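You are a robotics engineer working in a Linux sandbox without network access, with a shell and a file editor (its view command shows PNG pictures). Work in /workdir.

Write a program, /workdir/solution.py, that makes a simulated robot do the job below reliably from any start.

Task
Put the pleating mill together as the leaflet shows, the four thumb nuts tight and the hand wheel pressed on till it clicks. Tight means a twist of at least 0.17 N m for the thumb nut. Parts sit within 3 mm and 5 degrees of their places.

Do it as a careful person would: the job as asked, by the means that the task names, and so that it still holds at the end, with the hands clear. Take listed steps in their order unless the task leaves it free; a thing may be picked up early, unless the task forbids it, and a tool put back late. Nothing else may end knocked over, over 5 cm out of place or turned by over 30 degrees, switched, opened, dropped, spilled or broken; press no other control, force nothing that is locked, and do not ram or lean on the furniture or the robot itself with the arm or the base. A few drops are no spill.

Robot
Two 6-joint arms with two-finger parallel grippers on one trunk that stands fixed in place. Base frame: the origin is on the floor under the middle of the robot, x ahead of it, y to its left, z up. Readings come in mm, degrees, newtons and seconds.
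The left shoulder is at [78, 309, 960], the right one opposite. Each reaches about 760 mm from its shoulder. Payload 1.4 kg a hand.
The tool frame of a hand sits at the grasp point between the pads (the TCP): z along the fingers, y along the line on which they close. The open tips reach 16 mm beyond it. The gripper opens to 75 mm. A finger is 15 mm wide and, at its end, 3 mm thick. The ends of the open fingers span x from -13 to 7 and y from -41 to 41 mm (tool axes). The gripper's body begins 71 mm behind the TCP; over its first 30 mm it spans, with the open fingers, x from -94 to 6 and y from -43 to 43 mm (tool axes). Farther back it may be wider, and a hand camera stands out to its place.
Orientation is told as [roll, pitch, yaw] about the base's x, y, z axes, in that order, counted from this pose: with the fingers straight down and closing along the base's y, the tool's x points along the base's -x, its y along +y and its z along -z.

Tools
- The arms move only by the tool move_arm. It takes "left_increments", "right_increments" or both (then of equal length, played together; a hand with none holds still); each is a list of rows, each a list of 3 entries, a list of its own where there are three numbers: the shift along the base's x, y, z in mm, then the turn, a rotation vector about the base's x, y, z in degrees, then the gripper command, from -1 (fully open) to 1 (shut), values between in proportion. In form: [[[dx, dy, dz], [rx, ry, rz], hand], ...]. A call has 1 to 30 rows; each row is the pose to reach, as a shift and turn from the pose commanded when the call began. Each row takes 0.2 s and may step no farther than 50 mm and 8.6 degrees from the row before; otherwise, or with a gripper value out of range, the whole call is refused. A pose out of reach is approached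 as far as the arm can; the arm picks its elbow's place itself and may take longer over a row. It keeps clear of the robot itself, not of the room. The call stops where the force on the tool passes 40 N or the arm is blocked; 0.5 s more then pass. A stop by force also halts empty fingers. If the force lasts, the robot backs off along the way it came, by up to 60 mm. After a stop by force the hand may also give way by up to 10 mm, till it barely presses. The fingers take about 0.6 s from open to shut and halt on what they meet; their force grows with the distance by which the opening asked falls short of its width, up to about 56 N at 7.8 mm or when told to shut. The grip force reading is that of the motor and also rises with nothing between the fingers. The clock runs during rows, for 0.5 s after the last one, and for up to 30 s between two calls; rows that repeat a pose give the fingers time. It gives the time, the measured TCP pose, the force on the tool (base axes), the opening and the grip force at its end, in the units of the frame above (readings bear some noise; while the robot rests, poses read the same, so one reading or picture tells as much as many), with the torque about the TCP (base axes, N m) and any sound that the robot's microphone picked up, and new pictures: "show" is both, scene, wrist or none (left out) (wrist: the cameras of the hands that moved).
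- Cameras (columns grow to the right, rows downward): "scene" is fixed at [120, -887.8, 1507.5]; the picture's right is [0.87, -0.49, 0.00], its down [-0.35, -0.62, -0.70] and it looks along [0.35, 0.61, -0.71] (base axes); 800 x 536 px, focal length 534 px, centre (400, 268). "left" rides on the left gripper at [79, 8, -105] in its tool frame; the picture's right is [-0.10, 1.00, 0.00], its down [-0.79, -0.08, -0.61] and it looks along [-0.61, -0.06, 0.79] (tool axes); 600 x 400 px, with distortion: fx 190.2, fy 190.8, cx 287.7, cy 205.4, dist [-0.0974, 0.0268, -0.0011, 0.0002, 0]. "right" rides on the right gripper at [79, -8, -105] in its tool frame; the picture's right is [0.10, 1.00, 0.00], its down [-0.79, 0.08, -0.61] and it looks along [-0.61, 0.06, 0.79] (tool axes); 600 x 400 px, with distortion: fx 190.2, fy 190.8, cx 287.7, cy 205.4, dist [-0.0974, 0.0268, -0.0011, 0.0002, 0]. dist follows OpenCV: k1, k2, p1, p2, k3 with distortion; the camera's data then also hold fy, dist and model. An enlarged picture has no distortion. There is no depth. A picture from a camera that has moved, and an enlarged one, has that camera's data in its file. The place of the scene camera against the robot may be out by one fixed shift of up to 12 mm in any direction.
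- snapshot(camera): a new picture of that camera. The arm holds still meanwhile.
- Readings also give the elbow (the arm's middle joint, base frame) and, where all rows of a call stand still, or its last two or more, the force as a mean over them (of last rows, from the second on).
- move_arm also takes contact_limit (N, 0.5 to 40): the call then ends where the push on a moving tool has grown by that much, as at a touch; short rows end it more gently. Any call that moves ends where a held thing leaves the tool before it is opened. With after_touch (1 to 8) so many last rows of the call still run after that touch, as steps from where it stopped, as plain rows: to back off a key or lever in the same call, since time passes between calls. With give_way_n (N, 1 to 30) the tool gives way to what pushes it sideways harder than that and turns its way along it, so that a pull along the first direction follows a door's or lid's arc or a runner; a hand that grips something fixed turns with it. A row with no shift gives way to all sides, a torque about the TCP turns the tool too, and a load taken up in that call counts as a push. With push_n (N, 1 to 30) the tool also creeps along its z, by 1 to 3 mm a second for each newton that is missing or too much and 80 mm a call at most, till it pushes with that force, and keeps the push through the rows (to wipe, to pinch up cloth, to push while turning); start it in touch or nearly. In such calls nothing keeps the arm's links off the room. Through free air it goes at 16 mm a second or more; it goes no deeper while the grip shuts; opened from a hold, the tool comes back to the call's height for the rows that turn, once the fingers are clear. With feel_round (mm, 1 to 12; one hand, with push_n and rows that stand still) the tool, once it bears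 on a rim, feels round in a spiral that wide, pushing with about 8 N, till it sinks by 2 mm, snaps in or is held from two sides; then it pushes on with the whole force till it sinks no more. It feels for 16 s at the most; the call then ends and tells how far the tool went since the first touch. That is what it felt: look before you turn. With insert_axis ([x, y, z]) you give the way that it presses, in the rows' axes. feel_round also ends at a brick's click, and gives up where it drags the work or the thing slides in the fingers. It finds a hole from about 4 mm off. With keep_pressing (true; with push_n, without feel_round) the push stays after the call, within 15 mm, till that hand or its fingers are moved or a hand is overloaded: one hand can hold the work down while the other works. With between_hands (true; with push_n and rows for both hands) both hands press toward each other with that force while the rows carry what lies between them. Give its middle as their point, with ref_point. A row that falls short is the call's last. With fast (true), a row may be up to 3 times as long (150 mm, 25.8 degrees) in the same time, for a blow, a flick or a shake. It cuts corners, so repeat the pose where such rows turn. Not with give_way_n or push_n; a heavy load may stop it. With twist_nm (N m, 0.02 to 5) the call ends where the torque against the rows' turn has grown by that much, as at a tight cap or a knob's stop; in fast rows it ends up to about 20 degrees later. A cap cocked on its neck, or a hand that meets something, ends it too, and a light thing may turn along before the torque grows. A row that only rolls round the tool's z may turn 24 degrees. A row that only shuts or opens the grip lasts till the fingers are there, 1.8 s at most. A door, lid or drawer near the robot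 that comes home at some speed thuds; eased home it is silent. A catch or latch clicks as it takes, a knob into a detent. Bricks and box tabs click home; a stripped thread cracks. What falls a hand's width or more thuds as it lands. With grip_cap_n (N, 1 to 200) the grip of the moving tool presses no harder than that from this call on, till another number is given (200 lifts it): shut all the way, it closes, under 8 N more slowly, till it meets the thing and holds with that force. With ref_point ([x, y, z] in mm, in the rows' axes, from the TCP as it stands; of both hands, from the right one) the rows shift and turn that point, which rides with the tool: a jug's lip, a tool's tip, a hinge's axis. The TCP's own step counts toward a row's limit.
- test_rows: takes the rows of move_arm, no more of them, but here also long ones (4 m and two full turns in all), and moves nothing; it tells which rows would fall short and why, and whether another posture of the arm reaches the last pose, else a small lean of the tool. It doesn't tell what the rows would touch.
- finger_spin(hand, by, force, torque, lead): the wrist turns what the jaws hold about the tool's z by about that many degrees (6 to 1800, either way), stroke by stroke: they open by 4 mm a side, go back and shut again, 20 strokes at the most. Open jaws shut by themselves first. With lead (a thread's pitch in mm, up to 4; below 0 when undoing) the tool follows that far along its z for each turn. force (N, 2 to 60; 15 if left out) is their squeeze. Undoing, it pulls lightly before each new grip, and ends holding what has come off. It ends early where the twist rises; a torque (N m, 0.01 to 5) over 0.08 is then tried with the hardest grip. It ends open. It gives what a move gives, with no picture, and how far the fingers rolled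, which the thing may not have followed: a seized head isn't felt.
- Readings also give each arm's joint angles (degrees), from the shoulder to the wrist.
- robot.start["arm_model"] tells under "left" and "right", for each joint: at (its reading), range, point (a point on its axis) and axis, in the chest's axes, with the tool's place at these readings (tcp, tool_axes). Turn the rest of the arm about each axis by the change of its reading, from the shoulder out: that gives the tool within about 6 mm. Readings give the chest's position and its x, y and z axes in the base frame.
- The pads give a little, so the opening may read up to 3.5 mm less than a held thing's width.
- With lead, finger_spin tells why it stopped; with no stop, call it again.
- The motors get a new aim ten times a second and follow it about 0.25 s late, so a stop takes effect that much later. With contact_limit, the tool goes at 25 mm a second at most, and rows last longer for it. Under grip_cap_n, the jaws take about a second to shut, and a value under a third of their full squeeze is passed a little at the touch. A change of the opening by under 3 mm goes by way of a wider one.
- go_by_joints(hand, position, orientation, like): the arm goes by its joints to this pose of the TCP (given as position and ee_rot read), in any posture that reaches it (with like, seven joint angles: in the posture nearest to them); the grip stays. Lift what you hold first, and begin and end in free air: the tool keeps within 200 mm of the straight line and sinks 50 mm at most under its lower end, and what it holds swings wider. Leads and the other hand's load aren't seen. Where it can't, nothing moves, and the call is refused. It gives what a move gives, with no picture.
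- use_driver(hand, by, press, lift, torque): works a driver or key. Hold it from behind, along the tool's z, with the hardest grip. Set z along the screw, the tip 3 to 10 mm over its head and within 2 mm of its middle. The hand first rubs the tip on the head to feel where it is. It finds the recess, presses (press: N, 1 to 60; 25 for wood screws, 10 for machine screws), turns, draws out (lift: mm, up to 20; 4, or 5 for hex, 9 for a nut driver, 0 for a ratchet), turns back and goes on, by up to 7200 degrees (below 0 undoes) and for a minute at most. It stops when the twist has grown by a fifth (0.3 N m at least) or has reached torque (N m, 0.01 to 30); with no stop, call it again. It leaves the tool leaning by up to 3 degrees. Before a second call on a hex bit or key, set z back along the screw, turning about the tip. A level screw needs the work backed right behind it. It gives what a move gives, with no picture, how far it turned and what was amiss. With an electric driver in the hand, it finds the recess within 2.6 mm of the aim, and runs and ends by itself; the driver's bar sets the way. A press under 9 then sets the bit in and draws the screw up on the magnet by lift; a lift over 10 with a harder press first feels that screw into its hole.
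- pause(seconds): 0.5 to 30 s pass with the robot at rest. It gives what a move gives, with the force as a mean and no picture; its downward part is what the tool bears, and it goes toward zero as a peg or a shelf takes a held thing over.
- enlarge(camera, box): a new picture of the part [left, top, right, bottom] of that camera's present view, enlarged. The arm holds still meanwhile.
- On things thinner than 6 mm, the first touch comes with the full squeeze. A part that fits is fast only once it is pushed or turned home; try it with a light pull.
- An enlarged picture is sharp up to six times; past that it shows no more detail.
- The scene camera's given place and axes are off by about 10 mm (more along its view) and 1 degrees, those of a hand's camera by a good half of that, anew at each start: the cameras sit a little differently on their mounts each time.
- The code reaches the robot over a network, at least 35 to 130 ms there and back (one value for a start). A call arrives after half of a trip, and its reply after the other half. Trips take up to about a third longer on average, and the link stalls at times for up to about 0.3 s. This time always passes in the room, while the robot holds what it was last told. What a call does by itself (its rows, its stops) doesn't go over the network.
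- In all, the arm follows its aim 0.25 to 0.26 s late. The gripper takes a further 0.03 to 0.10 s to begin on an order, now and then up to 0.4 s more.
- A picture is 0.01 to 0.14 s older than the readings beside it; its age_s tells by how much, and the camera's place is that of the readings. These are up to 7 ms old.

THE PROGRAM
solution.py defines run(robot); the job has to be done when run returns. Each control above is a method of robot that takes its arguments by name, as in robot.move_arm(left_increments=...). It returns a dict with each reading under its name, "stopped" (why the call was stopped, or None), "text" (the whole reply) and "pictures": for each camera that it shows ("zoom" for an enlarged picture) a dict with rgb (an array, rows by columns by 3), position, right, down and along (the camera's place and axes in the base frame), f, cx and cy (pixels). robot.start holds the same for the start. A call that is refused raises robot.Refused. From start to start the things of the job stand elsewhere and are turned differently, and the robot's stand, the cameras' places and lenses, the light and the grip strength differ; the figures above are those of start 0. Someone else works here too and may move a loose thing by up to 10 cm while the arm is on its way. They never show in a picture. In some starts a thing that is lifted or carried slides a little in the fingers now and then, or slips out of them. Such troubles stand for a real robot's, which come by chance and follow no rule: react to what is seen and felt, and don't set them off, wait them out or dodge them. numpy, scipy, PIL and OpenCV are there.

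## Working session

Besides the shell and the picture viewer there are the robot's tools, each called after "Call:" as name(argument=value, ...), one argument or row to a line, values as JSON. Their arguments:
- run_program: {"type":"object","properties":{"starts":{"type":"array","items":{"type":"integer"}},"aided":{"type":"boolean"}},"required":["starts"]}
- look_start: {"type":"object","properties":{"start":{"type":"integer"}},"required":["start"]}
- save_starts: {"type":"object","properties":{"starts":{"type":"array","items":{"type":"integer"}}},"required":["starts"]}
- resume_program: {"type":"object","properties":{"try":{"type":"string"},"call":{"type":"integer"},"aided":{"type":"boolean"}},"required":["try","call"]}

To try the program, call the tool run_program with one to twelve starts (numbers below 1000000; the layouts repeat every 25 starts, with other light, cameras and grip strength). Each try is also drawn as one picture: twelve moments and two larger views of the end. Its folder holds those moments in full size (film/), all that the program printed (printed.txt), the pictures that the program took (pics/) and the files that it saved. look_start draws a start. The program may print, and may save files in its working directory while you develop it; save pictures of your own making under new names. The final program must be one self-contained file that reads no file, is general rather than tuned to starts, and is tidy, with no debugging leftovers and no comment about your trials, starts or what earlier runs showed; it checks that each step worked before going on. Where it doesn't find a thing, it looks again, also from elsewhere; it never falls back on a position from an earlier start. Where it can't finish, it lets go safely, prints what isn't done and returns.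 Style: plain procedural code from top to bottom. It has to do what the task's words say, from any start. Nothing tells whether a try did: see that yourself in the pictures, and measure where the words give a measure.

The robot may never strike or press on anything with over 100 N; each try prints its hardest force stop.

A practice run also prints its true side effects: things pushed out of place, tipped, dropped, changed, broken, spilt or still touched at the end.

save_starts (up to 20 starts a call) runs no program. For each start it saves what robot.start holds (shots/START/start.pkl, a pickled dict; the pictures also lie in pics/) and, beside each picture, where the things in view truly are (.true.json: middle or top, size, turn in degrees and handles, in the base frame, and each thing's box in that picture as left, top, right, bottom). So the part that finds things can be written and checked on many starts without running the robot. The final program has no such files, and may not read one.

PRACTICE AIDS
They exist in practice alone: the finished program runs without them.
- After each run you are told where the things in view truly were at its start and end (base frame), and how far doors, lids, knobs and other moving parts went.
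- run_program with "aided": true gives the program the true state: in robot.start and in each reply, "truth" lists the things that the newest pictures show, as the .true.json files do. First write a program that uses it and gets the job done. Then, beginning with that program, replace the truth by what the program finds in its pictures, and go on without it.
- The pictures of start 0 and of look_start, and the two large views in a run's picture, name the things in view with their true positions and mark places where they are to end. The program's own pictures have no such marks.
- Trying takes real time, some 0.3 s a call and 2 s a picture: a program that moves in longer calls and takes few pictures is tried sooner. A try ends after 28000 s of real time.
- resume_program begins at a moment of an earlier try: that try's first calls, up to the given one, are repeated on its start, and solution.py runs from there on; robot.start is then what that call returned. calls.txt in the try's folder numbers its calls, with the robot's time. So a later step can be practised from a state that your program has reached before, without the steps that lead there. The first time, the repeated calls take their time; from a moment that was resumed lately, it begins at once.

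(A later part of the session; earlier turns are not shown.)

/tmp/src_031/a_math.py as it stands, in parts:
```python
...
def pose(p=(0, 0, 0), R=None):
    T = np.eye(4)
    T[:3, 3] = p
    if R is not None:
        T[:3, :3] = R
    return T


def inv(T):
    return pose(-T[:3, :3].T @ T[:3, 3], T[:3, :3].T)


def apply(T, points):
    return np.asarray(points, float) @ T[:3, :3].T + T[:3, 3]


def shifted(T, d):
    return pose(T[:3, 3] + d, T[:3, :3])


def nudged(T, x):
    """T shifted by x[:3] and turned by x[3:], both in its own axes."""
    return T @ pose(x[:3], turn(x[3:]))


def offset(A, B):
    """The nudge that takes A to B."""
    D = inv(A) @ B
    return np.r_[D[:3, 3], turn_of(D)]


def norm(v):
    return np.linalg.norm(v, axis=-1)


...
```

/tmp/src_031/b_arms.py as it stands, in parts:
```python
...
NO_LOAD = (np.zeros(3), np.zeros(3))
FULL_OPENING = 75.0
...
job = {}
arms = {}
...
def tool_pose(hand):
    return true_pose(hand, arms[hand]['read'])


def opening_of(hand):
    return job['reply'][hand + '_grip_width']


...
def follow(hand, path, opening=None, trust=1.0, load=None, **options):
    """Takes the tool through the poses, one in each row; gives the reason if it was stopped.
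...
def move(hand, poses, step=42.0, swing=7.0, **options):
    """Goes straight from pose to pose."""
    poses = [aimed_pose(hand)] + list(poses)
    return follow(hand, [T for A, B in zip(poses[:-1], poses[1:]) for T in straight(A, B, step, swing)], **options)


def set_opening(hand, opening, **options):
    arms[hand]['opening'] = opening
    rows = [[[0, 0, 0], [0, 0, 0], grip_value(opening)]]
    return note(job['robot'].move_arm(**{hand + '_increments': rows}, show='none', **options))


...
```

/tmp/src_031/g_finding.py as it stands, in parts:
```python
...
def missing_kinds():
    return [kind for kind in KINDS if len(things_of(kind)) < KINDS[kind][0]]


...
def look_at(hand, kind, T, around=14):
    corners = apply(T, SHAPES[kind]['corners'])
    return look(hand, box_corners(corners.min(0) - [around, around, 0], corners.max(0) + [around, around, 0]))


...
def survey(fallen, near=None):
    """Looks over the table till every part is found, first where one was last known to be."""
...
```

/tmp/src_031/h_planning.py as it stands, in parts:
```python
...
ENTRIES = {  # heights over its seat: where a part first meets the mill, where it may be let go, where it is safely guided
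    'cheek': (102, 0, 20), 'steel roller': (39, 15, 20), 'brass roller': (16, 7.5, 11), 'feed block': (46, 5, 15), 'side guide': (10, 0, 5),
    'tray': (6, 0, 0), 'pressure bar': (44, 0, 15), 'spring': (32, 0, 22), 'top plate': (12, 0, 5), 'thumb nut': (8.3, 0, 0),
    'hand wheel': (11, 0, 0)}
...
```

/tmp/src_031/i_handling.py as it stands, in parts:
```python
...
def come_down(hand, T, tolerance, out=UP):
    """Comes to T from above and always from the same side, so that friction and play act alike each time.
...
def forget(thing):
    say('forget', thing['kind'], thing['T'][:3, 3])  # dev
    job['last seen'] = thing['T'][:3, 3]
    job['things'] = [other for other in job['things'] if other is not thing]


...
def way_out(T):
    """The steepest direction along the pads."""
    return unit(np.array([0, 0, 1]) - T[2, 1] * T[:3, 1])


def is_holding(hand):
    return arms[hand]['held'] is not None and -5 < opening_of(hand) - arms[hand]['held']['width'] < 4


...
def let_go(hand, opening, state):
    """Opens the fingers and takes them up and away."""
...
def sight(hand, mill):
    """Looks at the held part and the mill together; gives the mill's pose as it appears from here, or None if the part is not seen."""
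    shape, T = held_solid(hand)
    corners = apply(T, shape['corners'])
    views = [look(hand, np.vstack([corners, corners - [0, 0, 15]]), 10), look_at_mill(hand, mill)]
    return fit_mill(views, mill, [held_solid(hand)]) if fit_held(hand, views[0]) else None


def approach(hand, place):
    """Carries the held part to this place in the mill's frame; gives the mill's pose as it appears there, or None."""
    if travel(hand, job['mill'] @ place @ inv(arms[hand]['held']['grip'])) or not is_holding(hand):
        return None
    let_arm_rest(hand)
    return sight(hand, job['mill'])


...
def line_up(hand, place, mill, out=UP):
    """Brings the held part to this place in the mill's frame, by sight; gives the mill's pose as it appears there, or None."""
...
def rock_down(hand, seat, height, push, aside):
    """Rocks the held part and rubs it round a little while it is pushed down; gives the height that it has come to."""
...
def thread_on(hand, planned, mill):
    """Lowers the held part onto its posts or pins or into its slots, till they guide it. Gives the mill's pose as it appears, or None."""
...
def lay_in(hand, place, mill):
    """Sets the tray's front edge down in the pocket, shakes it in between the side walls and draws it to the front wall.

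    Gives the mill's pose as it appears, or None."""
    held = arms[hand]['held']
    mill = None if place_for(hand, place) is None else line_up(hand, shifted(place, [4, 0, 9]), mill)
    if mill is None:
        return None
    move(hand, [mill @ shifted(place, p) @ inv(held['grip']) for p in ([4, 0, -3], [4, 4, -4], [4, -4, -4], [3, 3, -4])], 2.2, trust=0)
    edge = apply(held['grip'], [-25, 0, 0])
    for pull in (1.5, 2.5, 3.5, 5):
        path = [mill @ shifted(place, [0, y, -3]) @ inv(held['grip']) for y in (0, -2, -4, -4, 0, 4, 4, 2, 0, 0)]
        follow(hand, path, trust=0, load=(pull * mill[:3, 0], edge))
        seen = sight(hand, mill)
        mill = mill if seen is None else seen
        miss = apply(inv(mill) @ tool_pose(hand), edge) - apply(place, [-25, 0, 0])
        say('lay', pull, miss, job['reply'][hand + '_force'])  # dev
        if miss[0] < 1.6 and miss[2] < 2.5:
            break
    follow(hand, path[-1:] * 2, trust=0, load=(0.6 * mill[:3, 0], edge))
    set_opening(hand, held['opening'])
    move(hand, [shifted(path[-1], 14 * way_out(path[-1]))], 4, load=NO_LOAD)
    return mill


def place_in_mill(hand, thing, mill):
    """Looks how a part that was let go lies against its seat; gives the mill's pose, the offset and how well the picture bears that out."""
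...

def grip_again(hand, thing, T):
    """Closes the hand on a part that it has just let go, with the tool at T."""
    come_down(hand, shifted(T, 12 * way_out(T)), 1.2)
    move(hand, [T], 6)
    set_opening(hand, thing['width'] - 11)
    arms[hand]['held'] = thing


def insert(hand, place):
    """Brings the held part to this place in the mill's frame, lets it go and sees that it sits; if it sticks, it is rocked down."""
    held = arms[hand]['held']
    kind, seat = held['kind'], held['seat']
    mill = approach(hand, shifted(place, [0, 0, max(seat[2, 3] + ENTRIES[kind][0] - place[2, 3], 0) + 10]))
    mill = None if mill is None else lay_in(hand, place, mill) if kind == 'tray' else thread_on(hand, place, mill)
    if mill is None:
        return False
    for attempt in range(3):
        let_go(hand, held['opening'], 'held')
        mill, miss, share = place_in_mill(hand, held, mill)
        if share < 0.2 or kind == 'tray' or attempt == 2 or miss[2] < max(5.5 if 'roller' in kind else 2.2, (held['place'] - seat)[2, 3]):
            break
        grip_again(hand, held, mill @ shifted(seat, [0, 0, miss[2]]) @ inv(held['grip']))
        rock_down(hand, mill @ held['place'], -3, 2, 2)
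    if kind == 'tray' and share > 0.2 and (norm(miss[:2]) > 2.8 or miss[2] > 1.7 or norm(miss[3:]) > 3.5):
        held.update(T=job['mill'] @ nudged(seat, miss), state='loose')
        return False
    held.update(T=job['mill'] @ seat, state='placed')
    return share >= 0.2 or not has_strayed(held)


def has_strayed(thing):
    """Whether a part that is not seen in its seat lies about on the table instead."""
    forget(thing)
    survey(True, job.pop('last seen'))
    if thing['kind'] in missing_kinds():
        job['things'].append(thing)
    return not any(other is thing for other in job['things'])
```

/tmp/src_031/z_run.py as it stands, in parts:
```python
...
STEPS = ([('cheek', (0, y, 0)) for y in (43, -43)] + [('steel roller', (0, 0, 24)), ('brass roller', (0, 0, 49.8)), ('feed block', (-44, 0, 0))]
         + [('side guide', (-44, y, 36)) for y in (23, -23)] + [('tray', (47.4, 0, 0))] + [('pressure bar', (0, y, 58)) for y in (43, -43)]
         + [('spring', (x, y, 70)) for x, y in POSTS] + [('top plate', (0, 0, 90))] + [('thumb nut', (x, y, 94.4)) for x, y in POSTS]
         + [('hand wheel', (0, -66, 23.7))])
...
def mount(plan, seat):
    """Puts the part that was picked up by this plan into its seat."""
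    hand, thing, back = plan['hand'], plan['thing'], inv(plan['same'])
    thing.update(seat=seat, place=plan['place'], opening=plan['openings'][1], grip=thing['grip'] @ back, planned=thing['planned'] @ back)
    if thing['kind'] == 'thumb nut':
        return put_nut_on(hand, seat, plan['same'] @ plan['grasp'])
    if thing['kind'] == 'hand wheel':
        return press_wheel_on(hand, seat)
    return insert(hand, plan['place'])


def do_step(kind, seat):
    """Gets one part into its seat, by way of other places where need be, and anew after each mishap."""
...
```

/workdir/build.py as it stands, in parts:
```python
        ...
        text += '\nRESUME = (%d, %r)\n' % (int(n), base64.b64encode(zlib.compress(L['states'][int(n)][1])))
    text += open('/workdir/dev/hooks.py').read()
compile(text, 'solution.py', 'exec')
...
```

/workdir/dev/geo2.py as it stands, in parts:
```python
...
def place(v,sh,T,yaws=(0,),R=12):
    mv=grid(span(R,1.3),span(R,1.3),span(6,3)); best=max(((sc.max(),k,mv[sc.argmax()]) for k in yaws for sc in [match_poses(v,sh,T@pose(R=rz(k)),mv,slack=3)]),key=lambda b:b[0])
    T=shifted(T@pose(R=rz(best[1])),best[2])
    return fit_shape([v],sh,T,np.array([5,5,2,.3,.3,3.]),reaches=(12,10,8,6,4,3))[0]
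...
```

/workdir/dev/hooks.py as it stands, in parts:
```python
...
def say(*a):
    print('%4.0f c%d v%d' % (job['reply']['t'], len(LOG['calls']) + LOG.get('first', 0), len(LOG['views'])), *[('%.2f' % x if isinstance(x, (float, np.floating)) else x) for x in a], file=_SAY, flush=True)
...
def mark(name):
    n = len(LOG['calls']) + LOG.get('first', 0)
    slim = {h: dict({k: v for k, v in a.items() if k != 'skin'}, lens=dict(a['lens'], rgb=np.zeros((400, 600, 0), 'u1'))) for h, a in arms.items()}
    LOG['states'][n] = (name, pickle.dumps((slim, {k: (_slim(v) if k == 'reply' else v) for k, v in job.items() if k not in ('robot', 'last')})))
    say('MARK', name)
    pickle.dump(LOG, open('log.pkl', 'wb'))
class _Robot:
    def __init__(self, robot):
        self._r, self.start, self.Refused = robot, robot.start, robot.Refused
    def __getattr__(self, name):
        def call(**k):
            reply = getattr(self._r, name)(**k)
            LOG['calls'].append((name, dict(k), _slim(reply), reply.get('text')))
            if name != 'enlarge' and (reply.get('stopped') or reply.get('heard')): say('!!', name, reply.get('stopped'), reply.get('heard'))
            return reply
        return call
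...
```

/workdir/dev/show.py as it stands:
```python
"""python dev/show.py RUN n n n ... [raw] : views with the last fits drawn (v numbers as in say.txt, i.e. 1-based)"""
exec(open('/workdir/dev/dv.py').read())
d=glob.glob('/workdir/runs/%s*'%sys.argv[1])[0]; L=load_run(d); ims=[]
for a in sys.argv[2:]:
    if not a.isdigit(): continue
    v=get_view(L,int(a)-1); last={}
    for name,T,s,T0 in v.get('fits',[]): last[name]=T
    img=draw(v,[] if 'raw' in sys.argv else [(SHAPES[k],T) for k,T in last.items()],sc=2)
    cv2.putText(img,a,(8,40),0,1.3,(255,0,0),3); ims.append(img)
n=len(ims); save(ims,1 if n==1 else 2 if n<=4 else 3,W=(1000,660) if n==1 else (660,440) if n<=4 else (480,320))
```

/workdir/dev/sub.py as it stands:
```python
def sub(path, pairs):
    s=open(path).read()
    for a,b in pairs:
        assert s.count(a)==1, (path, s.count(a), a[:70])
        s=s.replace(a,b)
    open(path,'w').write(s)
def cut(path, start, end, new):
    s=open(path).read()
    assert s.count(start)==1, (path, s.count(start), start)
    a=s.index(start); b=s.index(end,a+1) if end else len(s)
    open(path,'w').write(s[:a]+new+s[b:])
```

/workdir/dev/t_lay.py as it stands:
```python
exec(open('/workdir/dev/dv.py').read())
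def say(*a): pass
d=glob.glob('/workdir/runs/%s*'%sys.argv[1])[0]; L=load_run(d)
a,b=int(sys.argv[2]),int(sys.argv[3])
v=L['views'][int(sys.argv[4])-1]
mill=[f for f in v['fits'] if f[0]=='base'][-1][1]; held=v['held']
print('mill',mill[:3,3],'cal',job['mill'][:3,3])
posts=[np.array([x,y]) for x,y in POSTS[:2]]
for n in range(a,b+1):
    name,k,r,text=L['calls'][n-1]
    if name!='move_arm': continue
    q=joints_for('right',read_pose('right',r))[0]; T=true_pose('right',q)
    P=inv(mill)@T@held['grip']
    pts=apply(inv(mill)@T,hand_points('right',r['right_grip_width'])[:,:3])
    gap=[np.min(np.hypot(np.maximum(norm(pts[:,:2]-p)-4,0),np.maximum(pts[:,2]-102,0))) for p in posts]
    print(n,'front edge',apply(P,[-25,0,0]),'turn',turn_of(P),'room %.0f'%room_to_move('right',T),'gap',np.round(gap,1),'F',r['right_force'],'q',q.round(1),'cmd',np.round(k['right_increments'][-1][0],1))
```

```bash
cd /workdir; sed -n '/MARK tray/,$p' runs/031_start50/say.txt | grep -v ' down ' | cut -c1-190; echo; sed -n '/MARK tray/,$p' runs/031_start61/say.txt | grep -E 'lay|SITS|PLAN|line up|ASIDE|opened|RAKE' | cut -c1-190 | head -40; grep '!!' runs/031_start55/say.txt | grep -v torque | cut -c1-250
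```

```text
 588 c348 v132 MARK tray
 588 c348 v132 PLAN tray right True 14.97 2.60 [23.7  10.49 28.63] [(array([ 494.88, -500.06,  748.32]), 28, 49), (array([ 619.74, -172.15,  769.85]), 31, 13)] [22.6  7.6]
 608 c351 v133 recheck tray [-0.35  1.87 -0.71  0.03 -0.12  0.  ] 0.35 [0.47 1.   0.76]
 611 c353 v134 recheck tray [ 0.19  0.09 -0.28  0.19 -0.24 -0.1 ] 0.37 [0.47 0.97 0.79]
 619 c357 v134 at grasp [-3.42 -1.26 -3.43  0.24 -0.17 -0.23] [-4.7, 2.2, 4.3]
 620 c358 v134 shut 1.90 55.90
 622 c359 v134 lifted [-1.4   0.47 21.41]
 622 c360 v135 held 4 [ 1.02 -0.28 -0.11 -0.6   0.34 -0.26] 0.49
 634 c365 v137 held 0 [-0.04 -0.03 -0.08 -0.01 -0.12  0.09] 0.59
 634 c365 v137 mill [ 1.47  1.86 -0.48  0.48  0.12  0.1 ] 0.57 [-0.09 -0.   -0.04] 0.67 197
 636 c368 v139 held 0 [ 0.02 -0.02 -0.01  0.02  0.02  0.05] 0.51
 636 c368 v139 mill [ 1.55 -1.76  0.06  0.1   0.11 -0.24] 0.55 [-0.06 -0.09  0.06] 0.64 172
 636 c368 v139 line up [-3.33  2.66 -0.33  0.08  0.53  0.45] 4.32
 639 c371 v141 held 0 [ 0.02 -0.01 -0.03  0.01 -0.04  0.01] 0.53
 639 c371 v141 mill [ 0.32 -0.02 -0.27 -0.04 -0.04  0.04] 0.55 [-0.06 -0.07  0.03] 0.65 168
 639 c371 v141 line up [-0.84 -0.24 -1.01 -0.33  0.22 -0.11] 0.69
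 646 c375 v143 held 0 [ 0.05  0.03  0.32  0.22  0.21 -0.02] 0.48
 646 c375 v143 mill [-2.09  1.18 -0.01  0.01 -0.03  0.07] 0.55 [-0.06 -0.2   0.02] 0.67 162
 646 c375 v143 lay 1.50 [ 0.84 -0.19 -0.74] [2.0, 0.5, 1.1]
 652 c379 v143 opened [-0.1   0.   -0.33]
 655 c383 v145 mill [-0.07  0.3   0.61 -0.26  0.02  0.07] 0.61 [-0.31  0.02 -0.1 ] 0.70 278
 655 c383 v145 SITS tray [10.09 -0.6   3.16 -0.29 -7.18  0.25] 0.65 178
 655 c383 v145 PLAN tray right False 25.72 2.60 [ 23.7  -13.51  26.13] [(array([ 631.49, -194.95,  763.12]), 29, 16), (array([ 434.83, -460.81,  746.13]), 28, 46)] [38.6 14.6]
 674 c386 v146 recheck tray [ 0.26  1.8  -1.03  0.02  0.06 -0.34] 0.67 [0.69 0.67 0.98]
 680 c390 v147 at grasp [-0.45 -1.06 -1.06 -0.17 -0.18  0.05] [0.2, 0.4, 0.2]
 681 c391 v147 shut 14.70 56.20
 682 c392 v147 opened [-2.03  1.74 -0.12]
 685 c393 v147 PLAN tray right False 19.51 2.60 [23.7  -2.48 20.57] [(array([ 639.25, -186.72,  755.12]), 32, 20), (array([ 432.46, -489.7 ,  740.57]), 32, 110)] [22.6 14.6]
 694 c396 v148 recheck tray [ 5.22 -4.46 -0.69  1.82 -0.15 12.27] 0.17 [0.24 0.72 0.69]
 694 c396 v148 forget tray [ 625.06 -171.87  731.27]
 698 c399 v149 candidate tray [ 620.19 -181.08  731.31] 0.26
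 698 c400 v150 confirm tray [ 615.31 -181.39  731.43] (0, 0, 1) -3.05 0.18 [0.37 0.46 0.51]
 708 c403 v151 candidate tray [ 617.71 -183.06  731.12] 0.35
 708 c404 v152 confirm tray [ 615.79 -182.54  752.44] (0, 0, -1) -22.65 0.36 [0.56 0.5  0.78]

1048 c500 v185 PLAN tray right True 15.02 2.60 [23.7  10.49 28.63] [(array([ 500.37, -257.04,  747.2 ]), 28, 37), (array([ 619.  , -120.88,  769.85]), 31, 16)] [22.6  7.6]
1090 c517 v192 line up [-2.6   2.75 -0.01 -0.09 -0.1   0.21] 3.83
1105 c524 v194 lay 1.50 [ 0.96 -0.16  0.78] [2.6, 0.8, 1.6]
1111 c528 v194 opened [-0.41  0.08 -0.76]
1115 c532 v196 SITS tray [ 3.38 -1.15  3.32 -0.56 -7.01  0.3 ] 0.63 169
1122 c536 v198 PLAN tray right False 27.97 2.60 [23.7  -7.51 26.13] [(array([ 624.31, -137.98,  763.22]), 28, 21), (array([ 465.28, -458.61,  746.13]), 28, 51)] [38.6 14.6]
1150 c545 v200 opened [-2.22  2.09 -0.2 ]
1153 c546 v200 PLAN tray right False 19.45 2.60 [23.7   3.52 20.57] [(array([ 636.31, -129.87,  758.33]), 32, 21), (array([ 462.42, -469.27,  740.57]), 32, 51)] [22.6 14.6]
1179 c557 v205 PLAN tray right False 25.62 2.60 [23.7  -2.48 23.07] [(array([ 629.96, -132.83,  754.14]), 32, 19), (array([ 463.98, -463.47,  743.07]), 32, 49)] [24.6 14.6]
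1233 c573 v209 opened [ 0.27  0.79 -0.13]
1236 c574 v209 PLAN tray right True 14.02 2.60 [23.7  10.49 28.63] [(array([ 460.58, -475.32,  748.63]), 28, 56), (array([ 619.  , -120.88,  769.85]), 31, 16)] [22.6  7.6]
1270 c590 v216 line up [-3.31  2.26 -0.87 -0.24  0.33  0.23] 3.86
1284 c597 v218 lay 1.50 [ 1.99 -0.17  0.57] [2.1, -0.2, 0.8]
1287 c600 v220 lay 2.50 [ 1.05 -0.27  0.86] [1.7, 1.0, 0.4]
1293 c604 v220 opened [-0.51  0.08  0.46]
1296 c608 v222 SITS tray [ 3.61 -0.28  3.33 -0.61 -6.88 -0.28] 0.64 172
1296 c608 v222 PLAN tray right False 34.02 2.60 [23.7  -7.51 26.13] [(array([ 624.56, -137.3 ,  763.18]), 28, 20), (array([ 465.28, -458.61,  746.13]), 28, 51)] [38.6 14.6]
1326 c618 v224 opened [-1.57  1.89 -1.96]
1328 c619 v224 PLAN tray right True 20.05 2.60 [23.7   9.52 28.07] [(array([ 639.02, -123.27,  764.36]), 31, 15), (array([ 610.26, -121.81,  777.02]), 40, 73)] [22.6 10.6]
1352 c630 v229 PLAN tray right False 26.19 2.60 [ 23.7  -12.51  29.12] [(array([ 627.63, -141.54,  760.26]), 29, 24), (array([ 466.57, -453.78,  749.12]), 24, 53)] [38.6 14.6]
1382 c638 v231 opened [-1.51  1.18 -0.17]
1384 c639 v231 PLAN tray right True 16.49 2.60 [23.7  10.49 28.63] [(array([ 646.71, -124.61,  762.21]), 33, 15), (array([ 619.  , -120.88,  769.85]), 31, 16)] [22.6  7.6]
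1408 c650 v236 PLAN tray right False 25.57 2.60 [ 23.7  -12.51  26.62] [(array([ 631.64, -142.24,  757.98]), 29, 20), (array([ 466.57, -453.78,  746.62]), 24, 53)] [38.6 14.6]
1444 c661 v238 opened [-0.02  2.92 -0.81]
1446 c662 v238 PLAN tray right True 16.40 2.60 [23.7  10.49 28.63] [(array([ 650.12, -123.48,  764.26]), 33, 11), (array([ 619.  , -120.88,  769.85]), 31, 16)] [22.6  7.6]
1570 c708 v254 PLAN tray right False 28.26 2.60 [23.7  -4.28 29.26] [(array([ 654.13, -113.72,  748.82]), 43, 25), (array([ 464.44, -461.73,  749.26]), 40, 41)] [24.6 14.6]
1607 c715 v257 PLAN tray right False 24.90 2.60 [23.7  -2.48 25.57] [(array([ 636.87, -131.49,  757.38]), 36, 31), (array([ 463.98, -463.47,  745.57]), 32, 49)] [24.6 14.6]
1636 c718 v258 PLAN tray right False 26.07 2.60 [ 23.7  -12.51  29.12] [(array([ 636.43, -141.47,  762.46]), 29, 15), (array([ 466.57, -453.78,  749.12]), 24, 53)] [38.6 14.6]
1662 c726 v260 opened [-0.75  1.29 -1.43]
 859 c481 v184 !! move_arm stopped in row 5 (right hand): the force on the tool passed its limit at 48 N (the readings are from after the stop); the commanded pose is now the measured one None
1937 c1099 v361 !! move_arm None snap
```

```bash
cd /workdir && python dev/show.py 031_start50 142 144 146 147; python dev/t_lay.py 031_start50 372 380 143
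```

```text
mill [ 557.49 -180.68  730.29] cal [ 556.22 -181.93  731.  ]
372 front edge [30.22  1.15 -0.58] turn [  0.39 -13.78  -0.14] room 5 gap [10.6  8.6] F [-0.4, -0.8, 1.1] q [  9.1  73.9  35.8  55.   63.5 -75.8] cmd [ 1.   5.1 -7.6]
373 front edge [23.24 -0.19 -0.74] turn [  0.24 -12.83  -0.51] room 8 gap [7.6 8.6] F [2.0, 0.5, 1.1] q [  9.1  72.3  38.9  54.2  63.6 -75.4] cmd [-15.6  -4.1  -4.6]
376 front edge [24.35 -1.04 -0.29] turn [  0.35 -13.09  -0.36] room 8 gap [8.8 8.5] F [1.1, -0.1, 0.6] q [  9.   72.3  39.   54.1  63.4 -75.7] cmd [ 7.8 -0.3  3.3]
377 front edge [26.42 -1.26  1.68] turn [  0.24 -13.7   -0.69] room 9 gap [8.6 8.4] F [3.0, -0.3, 1.7] q [  9.   71.5  40.   53.   63.7 -75.4] cmd [0 0 0]
378 front edge [21.05 -2.29  9.66] turn [  0.06 -13.01  -0.29] room 10 gap [ 7.8 10.1] F [4.9, 0.7, 0.0] q [  9.   70.2  40.7  54.6  63.7 -75.8] cmd [ 0.3  0.8 15.6]
379 front edge [20.9  -2.32  9.39] turn [  0.06 -12.92  -0.24] room 10 gap [7.7 9.9] F [2.4, 1.3, 0.1] q [  9.   70.4  40.4  54.8  63.7 -75.9] cmd [0. 0. 0.]
380 front edge [19.73 -1.4  46.84] turn [  0.38 -14.06  -0.28] room 11 gap [21.  28.2] F [1.6, 0.4, -0.9] q [  9.   65.6  41.5  57.3  63.6 -75.8] cmd [-2.2  0.4 37.4]
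```

View /workdir/pics/m.png

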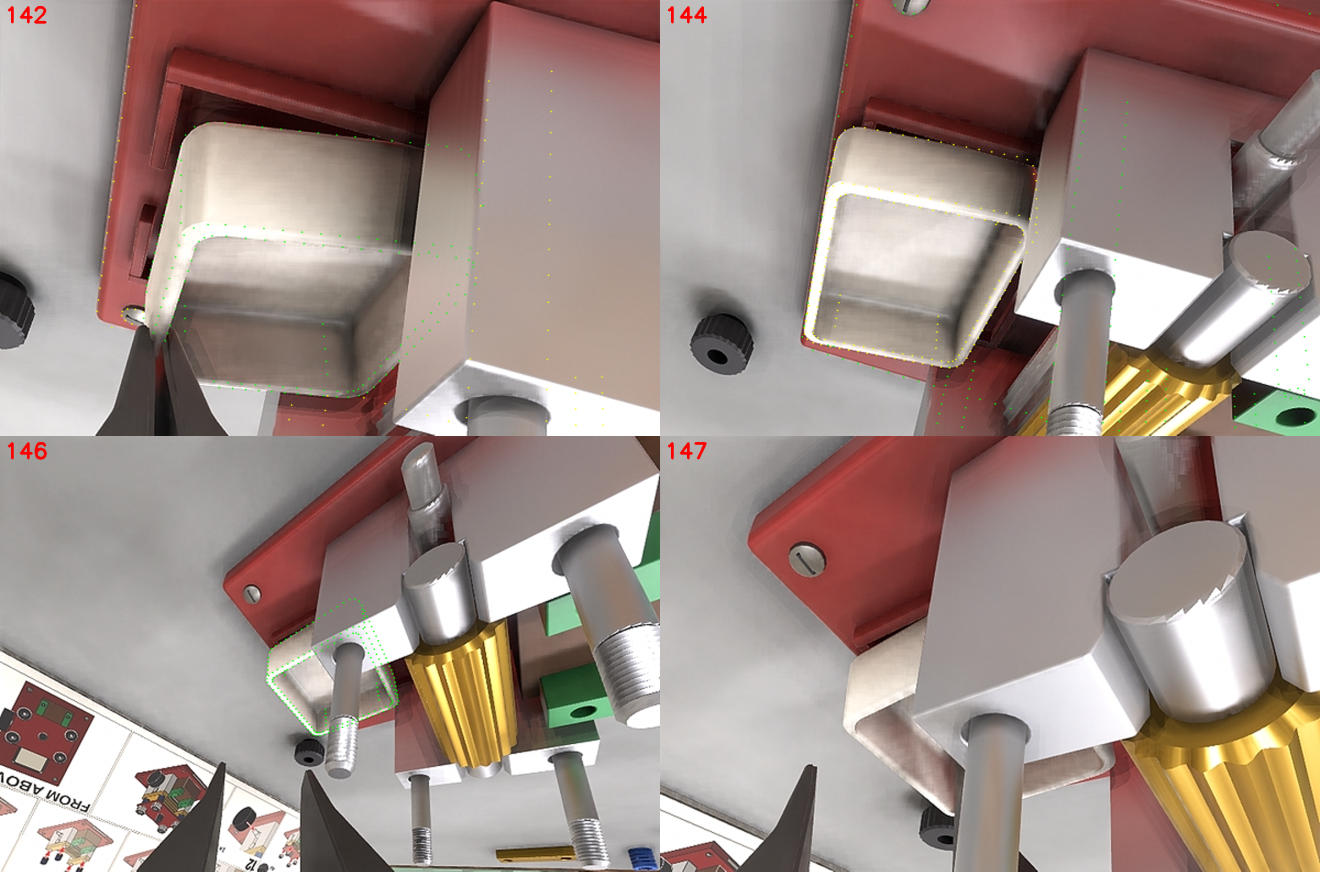

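```bash
cd /workdir && python - <<'E'
exec(open('dev/sub.py').read())
H='src/i_handling.py'
sub(H,[
("""    follow(hand, path[-1:] * 2, trust=0, load=(0.6 * mill[:3, 0], edge))
    set_opening(hand, held['opening'])
    move(hand, [shifted(path[-1], 14 * way_out(path[-1]))], 4, load=NO_LOAD)
    return mill
""","""    set_opening(hand, held['opening'] + 2)
    peek(hand, mill)  # dev
    move(hand, [shifted(path[-1], mill[:3, :3] @ p) for p in ([4, 0, 2], [5, 0, 14])], 2.2, trust=0)
    peek(hand, mill)  # dev
    follow(hand, [tool_pose(hand)], load=NO_LOAD)
    return mill
"""),
])
cut(H,'def grip_again','def has_strayed','''def grip_again(hand, thing, T):
    """Closes the hand on a part that it has just let go, with the tool at T."""
    set_opening(hand, min(thing['width'] + 15, FULL_OPENING) if thing['kind'] == 'tray' else thing['opening'])
    come_down(hand, shifted(T, 14 * way_out(T)), 1.5)
    move(hand, [T], 6)
    set_opening(hand, thing['width'] - 11)
    arms[hand]['held'] = thing
    say('again', offset(T, tool_pose(hand)), opening_of(hand))  # dev


def seat_tray(hand, place):
    """Lays the held tray into its pocket; if it comes to ride on the pocket's wall, it is taken up and laid again."""
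    held = arms[hand]['held']
    mill = approach(hand, shifted(place, [4, 0, 15]))
    for attempt in range(4):
        mill = None if mill is None else lay_in(hand, place, mill)
        if mill is None:
            return False
        let_go(hand, arms[hand]['opening'], 'loose')
        mill, miss, share = place_in_mill(hand, held, mill)
        if share < 0.2 or norm(miss[:2]) < 2.8 and miss[2] < 1.7 and norm(miss[3:]) < 3.5:
            return count_as_placed(held, share)
        lies, laid = (mill @ T @ inv(held['planned']) for T in (nudged(held['seat'], miss), place))
        grip_again(hand, held, shifted(laid, apply(lies, [0, 0, 12]) - apply(laid, [0, 0, 12])))
        held.update(state='held', grip=held['planned'], share=0)
        move(hand, [shifted(tool_pose(hand), [0, 0, 12])], 4)
        mill = sight(hand, mill) if is_holding(hand) else None
    return False


def insert(hand, place):
    """Threads the held part on, lets it go and sees that it sits; if it sticks, it is rocked down."""
    held = arms[hand]['held']
    kind, seat = held['kind'], held['seat']
    mill = approach(hand, shifted(place, [0, 0, max(seat[2, 3] + ENTRIES[kind][0] - place[2, 3], 0) + 10]))
    mill = None if mill is None else thread_on(hand, place, mill)
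    if mill is None:
        return False
    for attempt in range(3):
        let_go(hand, held['opening'], 'held')
        mill, miss, share = place_in_mill(hand, held, mill)
        if share < 0.2 or attempt == 2 or miss[2] < max(5.5 if 'roller' in kind else 2.2, (held['place'] - seat)[2, 3]):
            break
        grip_again(hand, held, mill @ shifted(seat, [0, 0, miss[2]]) @ inv(held['grip']))
        rock_down(hand, mill @ held['place'], -3, 2, 2)
    return count_as_placed(held, share)


''')
s=open(H).read(); s=s[:s.index('def has_strayed')]+'''def count_as_placed(thing, share):
    """Takes the part as placed, unless too little of it was seen in its seat and it is found on the table instead."""
    thing.update(T=job['mill'] @ thing['seat'], state='placed')
    if share < 0.2:
        forget(thing)
        survey(True, job.pop('last seen'))
        if thing['kind'] not in missing_kinds():
            return False
        job['things'].append(thing)
    return True
'''
open(H,'w').write(s)
sub('src/z_run.py',[("    return insert(hand, plan['place'])","    return seat_tray(hand, plan['place']) if thing['kind'] == 'tray' else insert(hand, plan['place'])")])
sub('dev/hooks.py',[("class _Robot:","def peek(hand, mill):\n    look_at(hand, 'tray', mill @ pose([47.4, 0, 0])); say('peek', apply(inv(mill) @ tool_pose(hand) @ arms[hand]['held']['grip'], [-25, 0, 0]))\nclass _Robot:")])
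E
cat > dev/x_tray.py <<'E'
_lay_in = lay_in
def lay_in(hand, place, mill):
    job['lays'] = job.get('lays', 0) + 1
    if job['lays'] == 1:   # leave it riding, to try the recovery
        mill = line_up(hand, shifted(place, [5, 0, 9]), mill)
        move(hand, [mill @ shifted(place, [5, 0, -2]) @ inv(arms[hand]['held']['grip'])], 2.2, trust=0)
        set_opening(hand, 10)
        return mill
    return _lay_in(hand, place, mill)
def assemble():
    for kind, p in STEPS[:7]:
        job['things'].append({'kind': kind, 'T': job['mill'] @ pose(p), 'state': 'fixed'})
    mark('tray')
    say('RESULT', do_step('tray', pose(STEPS[7][1])))
E
python build.py dev/x_tray.py
```

```text
2369 lines
```

Call:
run_program(
  starts=[50,61,75,86],
)

```text
start 50: the program ran to its end; ended at 296 s after 142 calls; force stops 0; side effects: none; picture: runs/032_start50/film.png
truly, at the start (base frame, mm): steel roller middle [501.0, -353.0, 743.0], turned -16.0 degrees; brass roller middle [557.0, -366.0, 745.0], turned -21.0 degrees; slotted cheek middle [637.0, -11.0, 749.0], turned -7.0 degrees; pressure bar middle [405.0, 146.0, 726.0], turned -106.0 degrees; side guide middle [538.0, 26.0, 728.0], turned 81.0 degrees; slotted cheek middle [667.0, -287.0, 749.0], turned -125.0 degrees; pressure bar middle [534.0, 195.0, 726.0], turned 101.0 degrees; side guide middle [496.0, -46.0, 728.0], turned 127.0 degrees; feed block middle [630.0, 142.0, 738.0], turned 72.0 degrees; catch tray middle [523.0, -493.0, 731.0], turned 77.0 degrees; top plate middle [452.0, -626.0, 732.0], turned -73.0 degrees; die spring middle [386.0, 17.0, 730.0], turned -152.0 degrees; die spring middle [403.0, 99.0, 730.0], turned -146.0 degrees; die spring middle [427.0, -217.0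, 730.0], turned 162.0 degrees; die spring middle [453.0, 198.0, 730.0], turned 54.0 degrees; hand wheel middle [445.0, -323.0, 747.0], turned 91.0 degrees
truly, at the end (base frame, mm): steel roller middle [501.0, -353.0, 743.0], turned -16.0 degrees; brass roller middle [557.0, -366.0, 745.0], turned -21.0 degrees; slotted cheek middle [637.0, -11.0, 749.0], turned -7.0 degrees; pressure bar middle [405.0, 146.0, 726.0], turned -106.0 degrees; side guide middle [538.0, 26.0, 728.0], turned 81.0 degrees; slotted cheek middle [667.0, -287.0, 749.0], turned -125.0 degrees; pressure bar middle [534.0, 195.0, 726.0], turned 101.0 degrees; side guide middle [496.0, -46.0, 728.0], turned 127.0 degrees; feed block middle [630.0, 142.0, 738.0], turned 72.0 degrees; catch tray middle [606.0, -183.0, 748.0], turned -89.0 degrees; top plate middle [452.0, -626.0, 732.0], turned -73.0 degrees; die spring middle [386.0, 17.0, 730.0], turned -152.0 degrees; die spring middle [403.0, 99.0, 730.0], turned -146.0 degrees; die spring middle [427.0, -217.0, 730.0], turned 162.0 degrees; die spring middle [453.0, 198.0, 730.0], turned 54.0 degrees; hand wheel middle [445.0, -323.0, 747.0], turned 91.0 degrees
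Not done: cheek, cheek, steel roller, brass roller, feed block, side guide, side guide, tray, pressure bar, pressure bar, spring, spring, spring, spring, top plate, thumb nut, thumb nut, thumb nut, thumb nut, hand wheel
wall 478 cpu 120 views 59

start 61: the program ran to its end; ended at 574 s after 251 calls; force stops 0; side effects: none; picture: runs/032_start61/film.png
truly, at the start (base frame, mm): steel roller middle [542.0, -357.0, 743.0], turned 7.0 degrees; brass roller middle [599.0, -347.0, 745.0], turned 2.0 degrees; slotted cheek middle [560.0, 31.0, 749.0], turned -16.0 degrees; pressure bar middle [631.0, 53.0, 726.0], turned -10.0 degrees; side guide middle [618.0, 213.0, 728.0], turned -138.0 degrees; slotted cheek middle [710.0, 178.0, 749.0], turned 22.0 degrees; pressure bar middle [439.0, 147.0, 726.0], turned 62.0 degrees; side guide middle [422.0, 50.0, 728.0], turned 109.0 degrees; feed block middle [486.0, 269.0, 738.0], turned 30.0 degrees; catch tray middle [523.0, -244.0, 731.0], turned 96.0 degrees; top plate middle [541.0, -576.0, 732.0], turned -10.0 degrees; die spring middle [392.0, 88.0, 730.0], turned -100.0 degrees; die spring middle [514.0, 132.0, 730.0], turned -119.0 degrees; die spring middle [584.0, 134.0, 730.0], turned -165.0 degrees; die spring middle [437.0, -145.0, 730.0], turned -46.0 degrees; hand wheel middle [479.0, -351.0, 747.0], turned 113.0 degrees
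truly, at the end (base frame, mm): steel roller middle [542.0, -357.0, 743.0], turned 7.0 degrees; brass roller middle [599.0, -347.0, 745.0], turned 2.0 degrees; slotted cheek middle [560.0, 31.0, 749.0], turned -16.0 degrees; pressure bar middle [631.0, 53.0, 726.0], turned -10.0 degrees; side guide middle [618.0, 213.0, 728.0], turned -138.0 degrees; slotted cheek middle [710.0, 178.0, 749.0], turned 22.0 degrees; pressure bar middle [439.0, 147.0, 726.0], turned 62.0 degrees; side guide middle [422.0, 50.0, 728.0], turned 109.0 degrees; feed block middle [486.0, 269.0, 738.0], turned 30.0 degrees; catch tray middle [603.0, -130.0, 743.0], turned -92.0 degrees; top plate middle [541.0, -576.0, 732.0], turned -10.0 degrees; die spring middle [392.0, 88.0, 730.0], turned -100.0 degrees; die spring middle [514.0, 132.0, 730.0], turned -119.0 degrees; die spring middle [584.0, 134.0, 730.0], turned -165.0 degrees; die spring middle [437.0, -145.0, 730.0], turned -46.0 degrees; hand wheel middle [479.0, -351.0, 747.0], turned 113.0 degrees
Not done: cheek, cheek, steel roller, brass roller, feed block, side guide, side guide, tray, pressure bar, pressure bar, spring, spring, spring, spring, top plate, thumb nut, thumb nut, thumb nut, thumb nut, hand wheel
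wall 881 cpu 231 views 95

start 75: the program ran to its end; ended at 522 s after 197 calls; force stops 0; side effects: none; picture: runs/032_start75/film.png
truly, at the start (base frame, mm): steel roller middle [501.0, -353.0, 743.0], turned -16.0 degrees; brass roller middle [557.0, -366.0, 745.0], turned -21.0 degrees; slotted cheek middle [637.0, -11.0, 749.0], turned -7.0 degrees; pressure bar middle [405.0, 146.0, 726.0], turned -106.0 degrees; side guide middle [538.0, 26.0, 728.0], turned 81.0 degrees; slotted cheek middle [667.0, -287.0, 749.0], turned -125.0 degrees; pressure bar middle [534.0, 195.0, 726.0], turned 101.0 degrees; side guide middle [496.0, -46.0, 728.0], turned 127.0 degrees; feed block middle [630.0, 142.0, 738.0], turned 72.0 degrees; catch tray middle [523.0, -493.0, 731.0], turned 77.0 degrees; top plate middle [452.0, -626.0, 732.0], turned -73.0 degrees; die spring middle [386.0, 17.0, 730.0], turned -152.0 degrees; die spring middle [403.0, 99.0, 730.0], turned -146.0 degrees; die spring middle [427.0, -217.0, 730.0], turned 162.0 degrees; die spring middle [453.0, 198.0, 730.0], turned 54.0 degrees; hand wheel middle [445.0, -323.0, 747.0], turned 91.0 degrees
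truly, at the end (base frame, mm): steel roller middle [501.0, -353.0, 743.0], turned -16.0 degrees; brass roller middle [557.0, -366.0, 745.0], turned -21.0 degrees; slotted cheek middle [637.0, -11.0, 749.0], turned -7.0 degrees; pressure bar middle [405.0, 146.0, 726.0], turned -106.0 degrees; side guide middle [538.0, 26.0, 728.0], turned 81.0 degrees; slotted cheek middle [667.0, -287.0, 749.0], turned -125.0 degrees; pressure bar middle [534.0, 195.0, 726.0], turned 101.0 degrees; side guide middle [496.0, -46.0, 728.0], turned 127.0 degrees; feed block middle [630.0, 142.0, 738.0], turned 72.0 degrees; catch tray middle [539.0, -567.0, 731.0], turned 77.0 degrees; top plate middle [452.0, -626.0, 732.0], turned -73.0 degrees; die spring middle [386.0, 17.0, 730.0], turned -152.0 degrees; die spring middle [403.0, 99.0, 730.0], turned -146.0 degrees; die spring middle [427.0, -217.0, 730.0], turned 162.0 degrees; die spring middle [453.0, 198.0, 730.0], turned 54.0 degrees; hand wheel middle [445.0, -323.0, 747.0], turned 91.0 degrees
Not done: cheek, cheek, steel roller, brass roller, feed block, side guide, side guide, tray, pressure bar, pressure bar, spring, spring, spring, spring, top plate, thumb nut, thumb nut, thumb nut, thumb nut, hand wheel
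wall 808 cpu 239 views 94

start 86: the program ran to its end; ended at 204 s after 106 calls; force stops 0; side effects: none; picture: runs/032_start86/film.png
truly, at the start (base frame, mm): steel roller middle [542.0, -357.0, 743.0], turned 7.0 degrees; brass roller middle [599.0, -347.0, 745.0], turned 2.0 degrees; slotted cheek middle [560.0, 31.0, 749.0], turned -16.0 degrees; pressure bar middle [631.0, 53.0, 726.0], turned -10.0 degrees; side guide middle [618.0, 213.0, 728.0], turned -138.0 degrees; slotted cheek middle [710.0, 178.0, 749.0], turned 22.0 degrees; pressure bar middle [439.0, 147.0, 726.0], turned 62.0 degrees; side guide middle [422.0, 50.0, 728.0], turned 109.0 degrees; feed block middle [486.0, 269.0, 738.0], turned 30.0 degrees; catch tray middle [523.0, -244.0, 731.0], turned 96.0 degrees; top plate middle [541.0, -576.0, 732.0], turned -10.0 degrees; die spring middle [392.0, 88.0, 730.0], turned -100.0 degrees; die spring middle [514.0, 132.0, 730.0], turned -119.0 degrees; die spring middle [584.0, 134.0, 730.0], turned -165.0 degrees; die spring middle [437.0, -145.0, 730.0], turned -46.0 degrees; hand wheel middle [479.0, -351.0, 747.0], turned 113.0 degrees
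truly, at the end (base frame, mm): steel roller middle [542.0, -357.0, 743.0], turned 7.0 degrees; brass roller middle [599.0, -347.0, 745.0], turned 2.0 degrees; slotted cheek middle [560.0, 31.0, 749.0], turned -16.0 degrees; pressure bar middle [631.0, 53.0, 726.0], turned -10.0 degrees; side guide middle [618.0, 213.0, 728.0], turned -138.0 degrees; slotted cheek middle [710.0, 178.0, 749.0], turned 22.0 degrees; pressure bar middle [439.0, 147.0, 726.0], turned 62.0 degrees; side guide middle [422.0, 50.0, 728.0], turned 109.0 degrees; feed block middle [486.0, 269.0, 738.0], turned 30.0 degrees; catch tray middle [602.0, -131.0, 743.0], turned -90.0 degrees; top plate middle [541.0, -576.0, 732.0], turned -10.0 degrees; die spring middle [392.0, 88.0, 730.0], turned -100.0 degrees; die spring middle [514.0, 132.0, 730.0], turned -119.0 degrees; die spring middle [584.0, 134.0, 730.0], turned -165.0 degrees; die spring middle [437.0, -145.0, 730.0], turned -46.0 degrees; hand wheel middle [479.0, -351.0, 747.0], turned 113.0 degrees
Not done: cheek, cheek, steel roller, brass roller, feed block, side guide, side guide, tray, pressure bar, pressure bar, spring, spring, spring, spring, top plate, thumb nut, thumb nut, thumb nut, thumb nut, hand wheel
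wall 322 cpu 65 views 47
```

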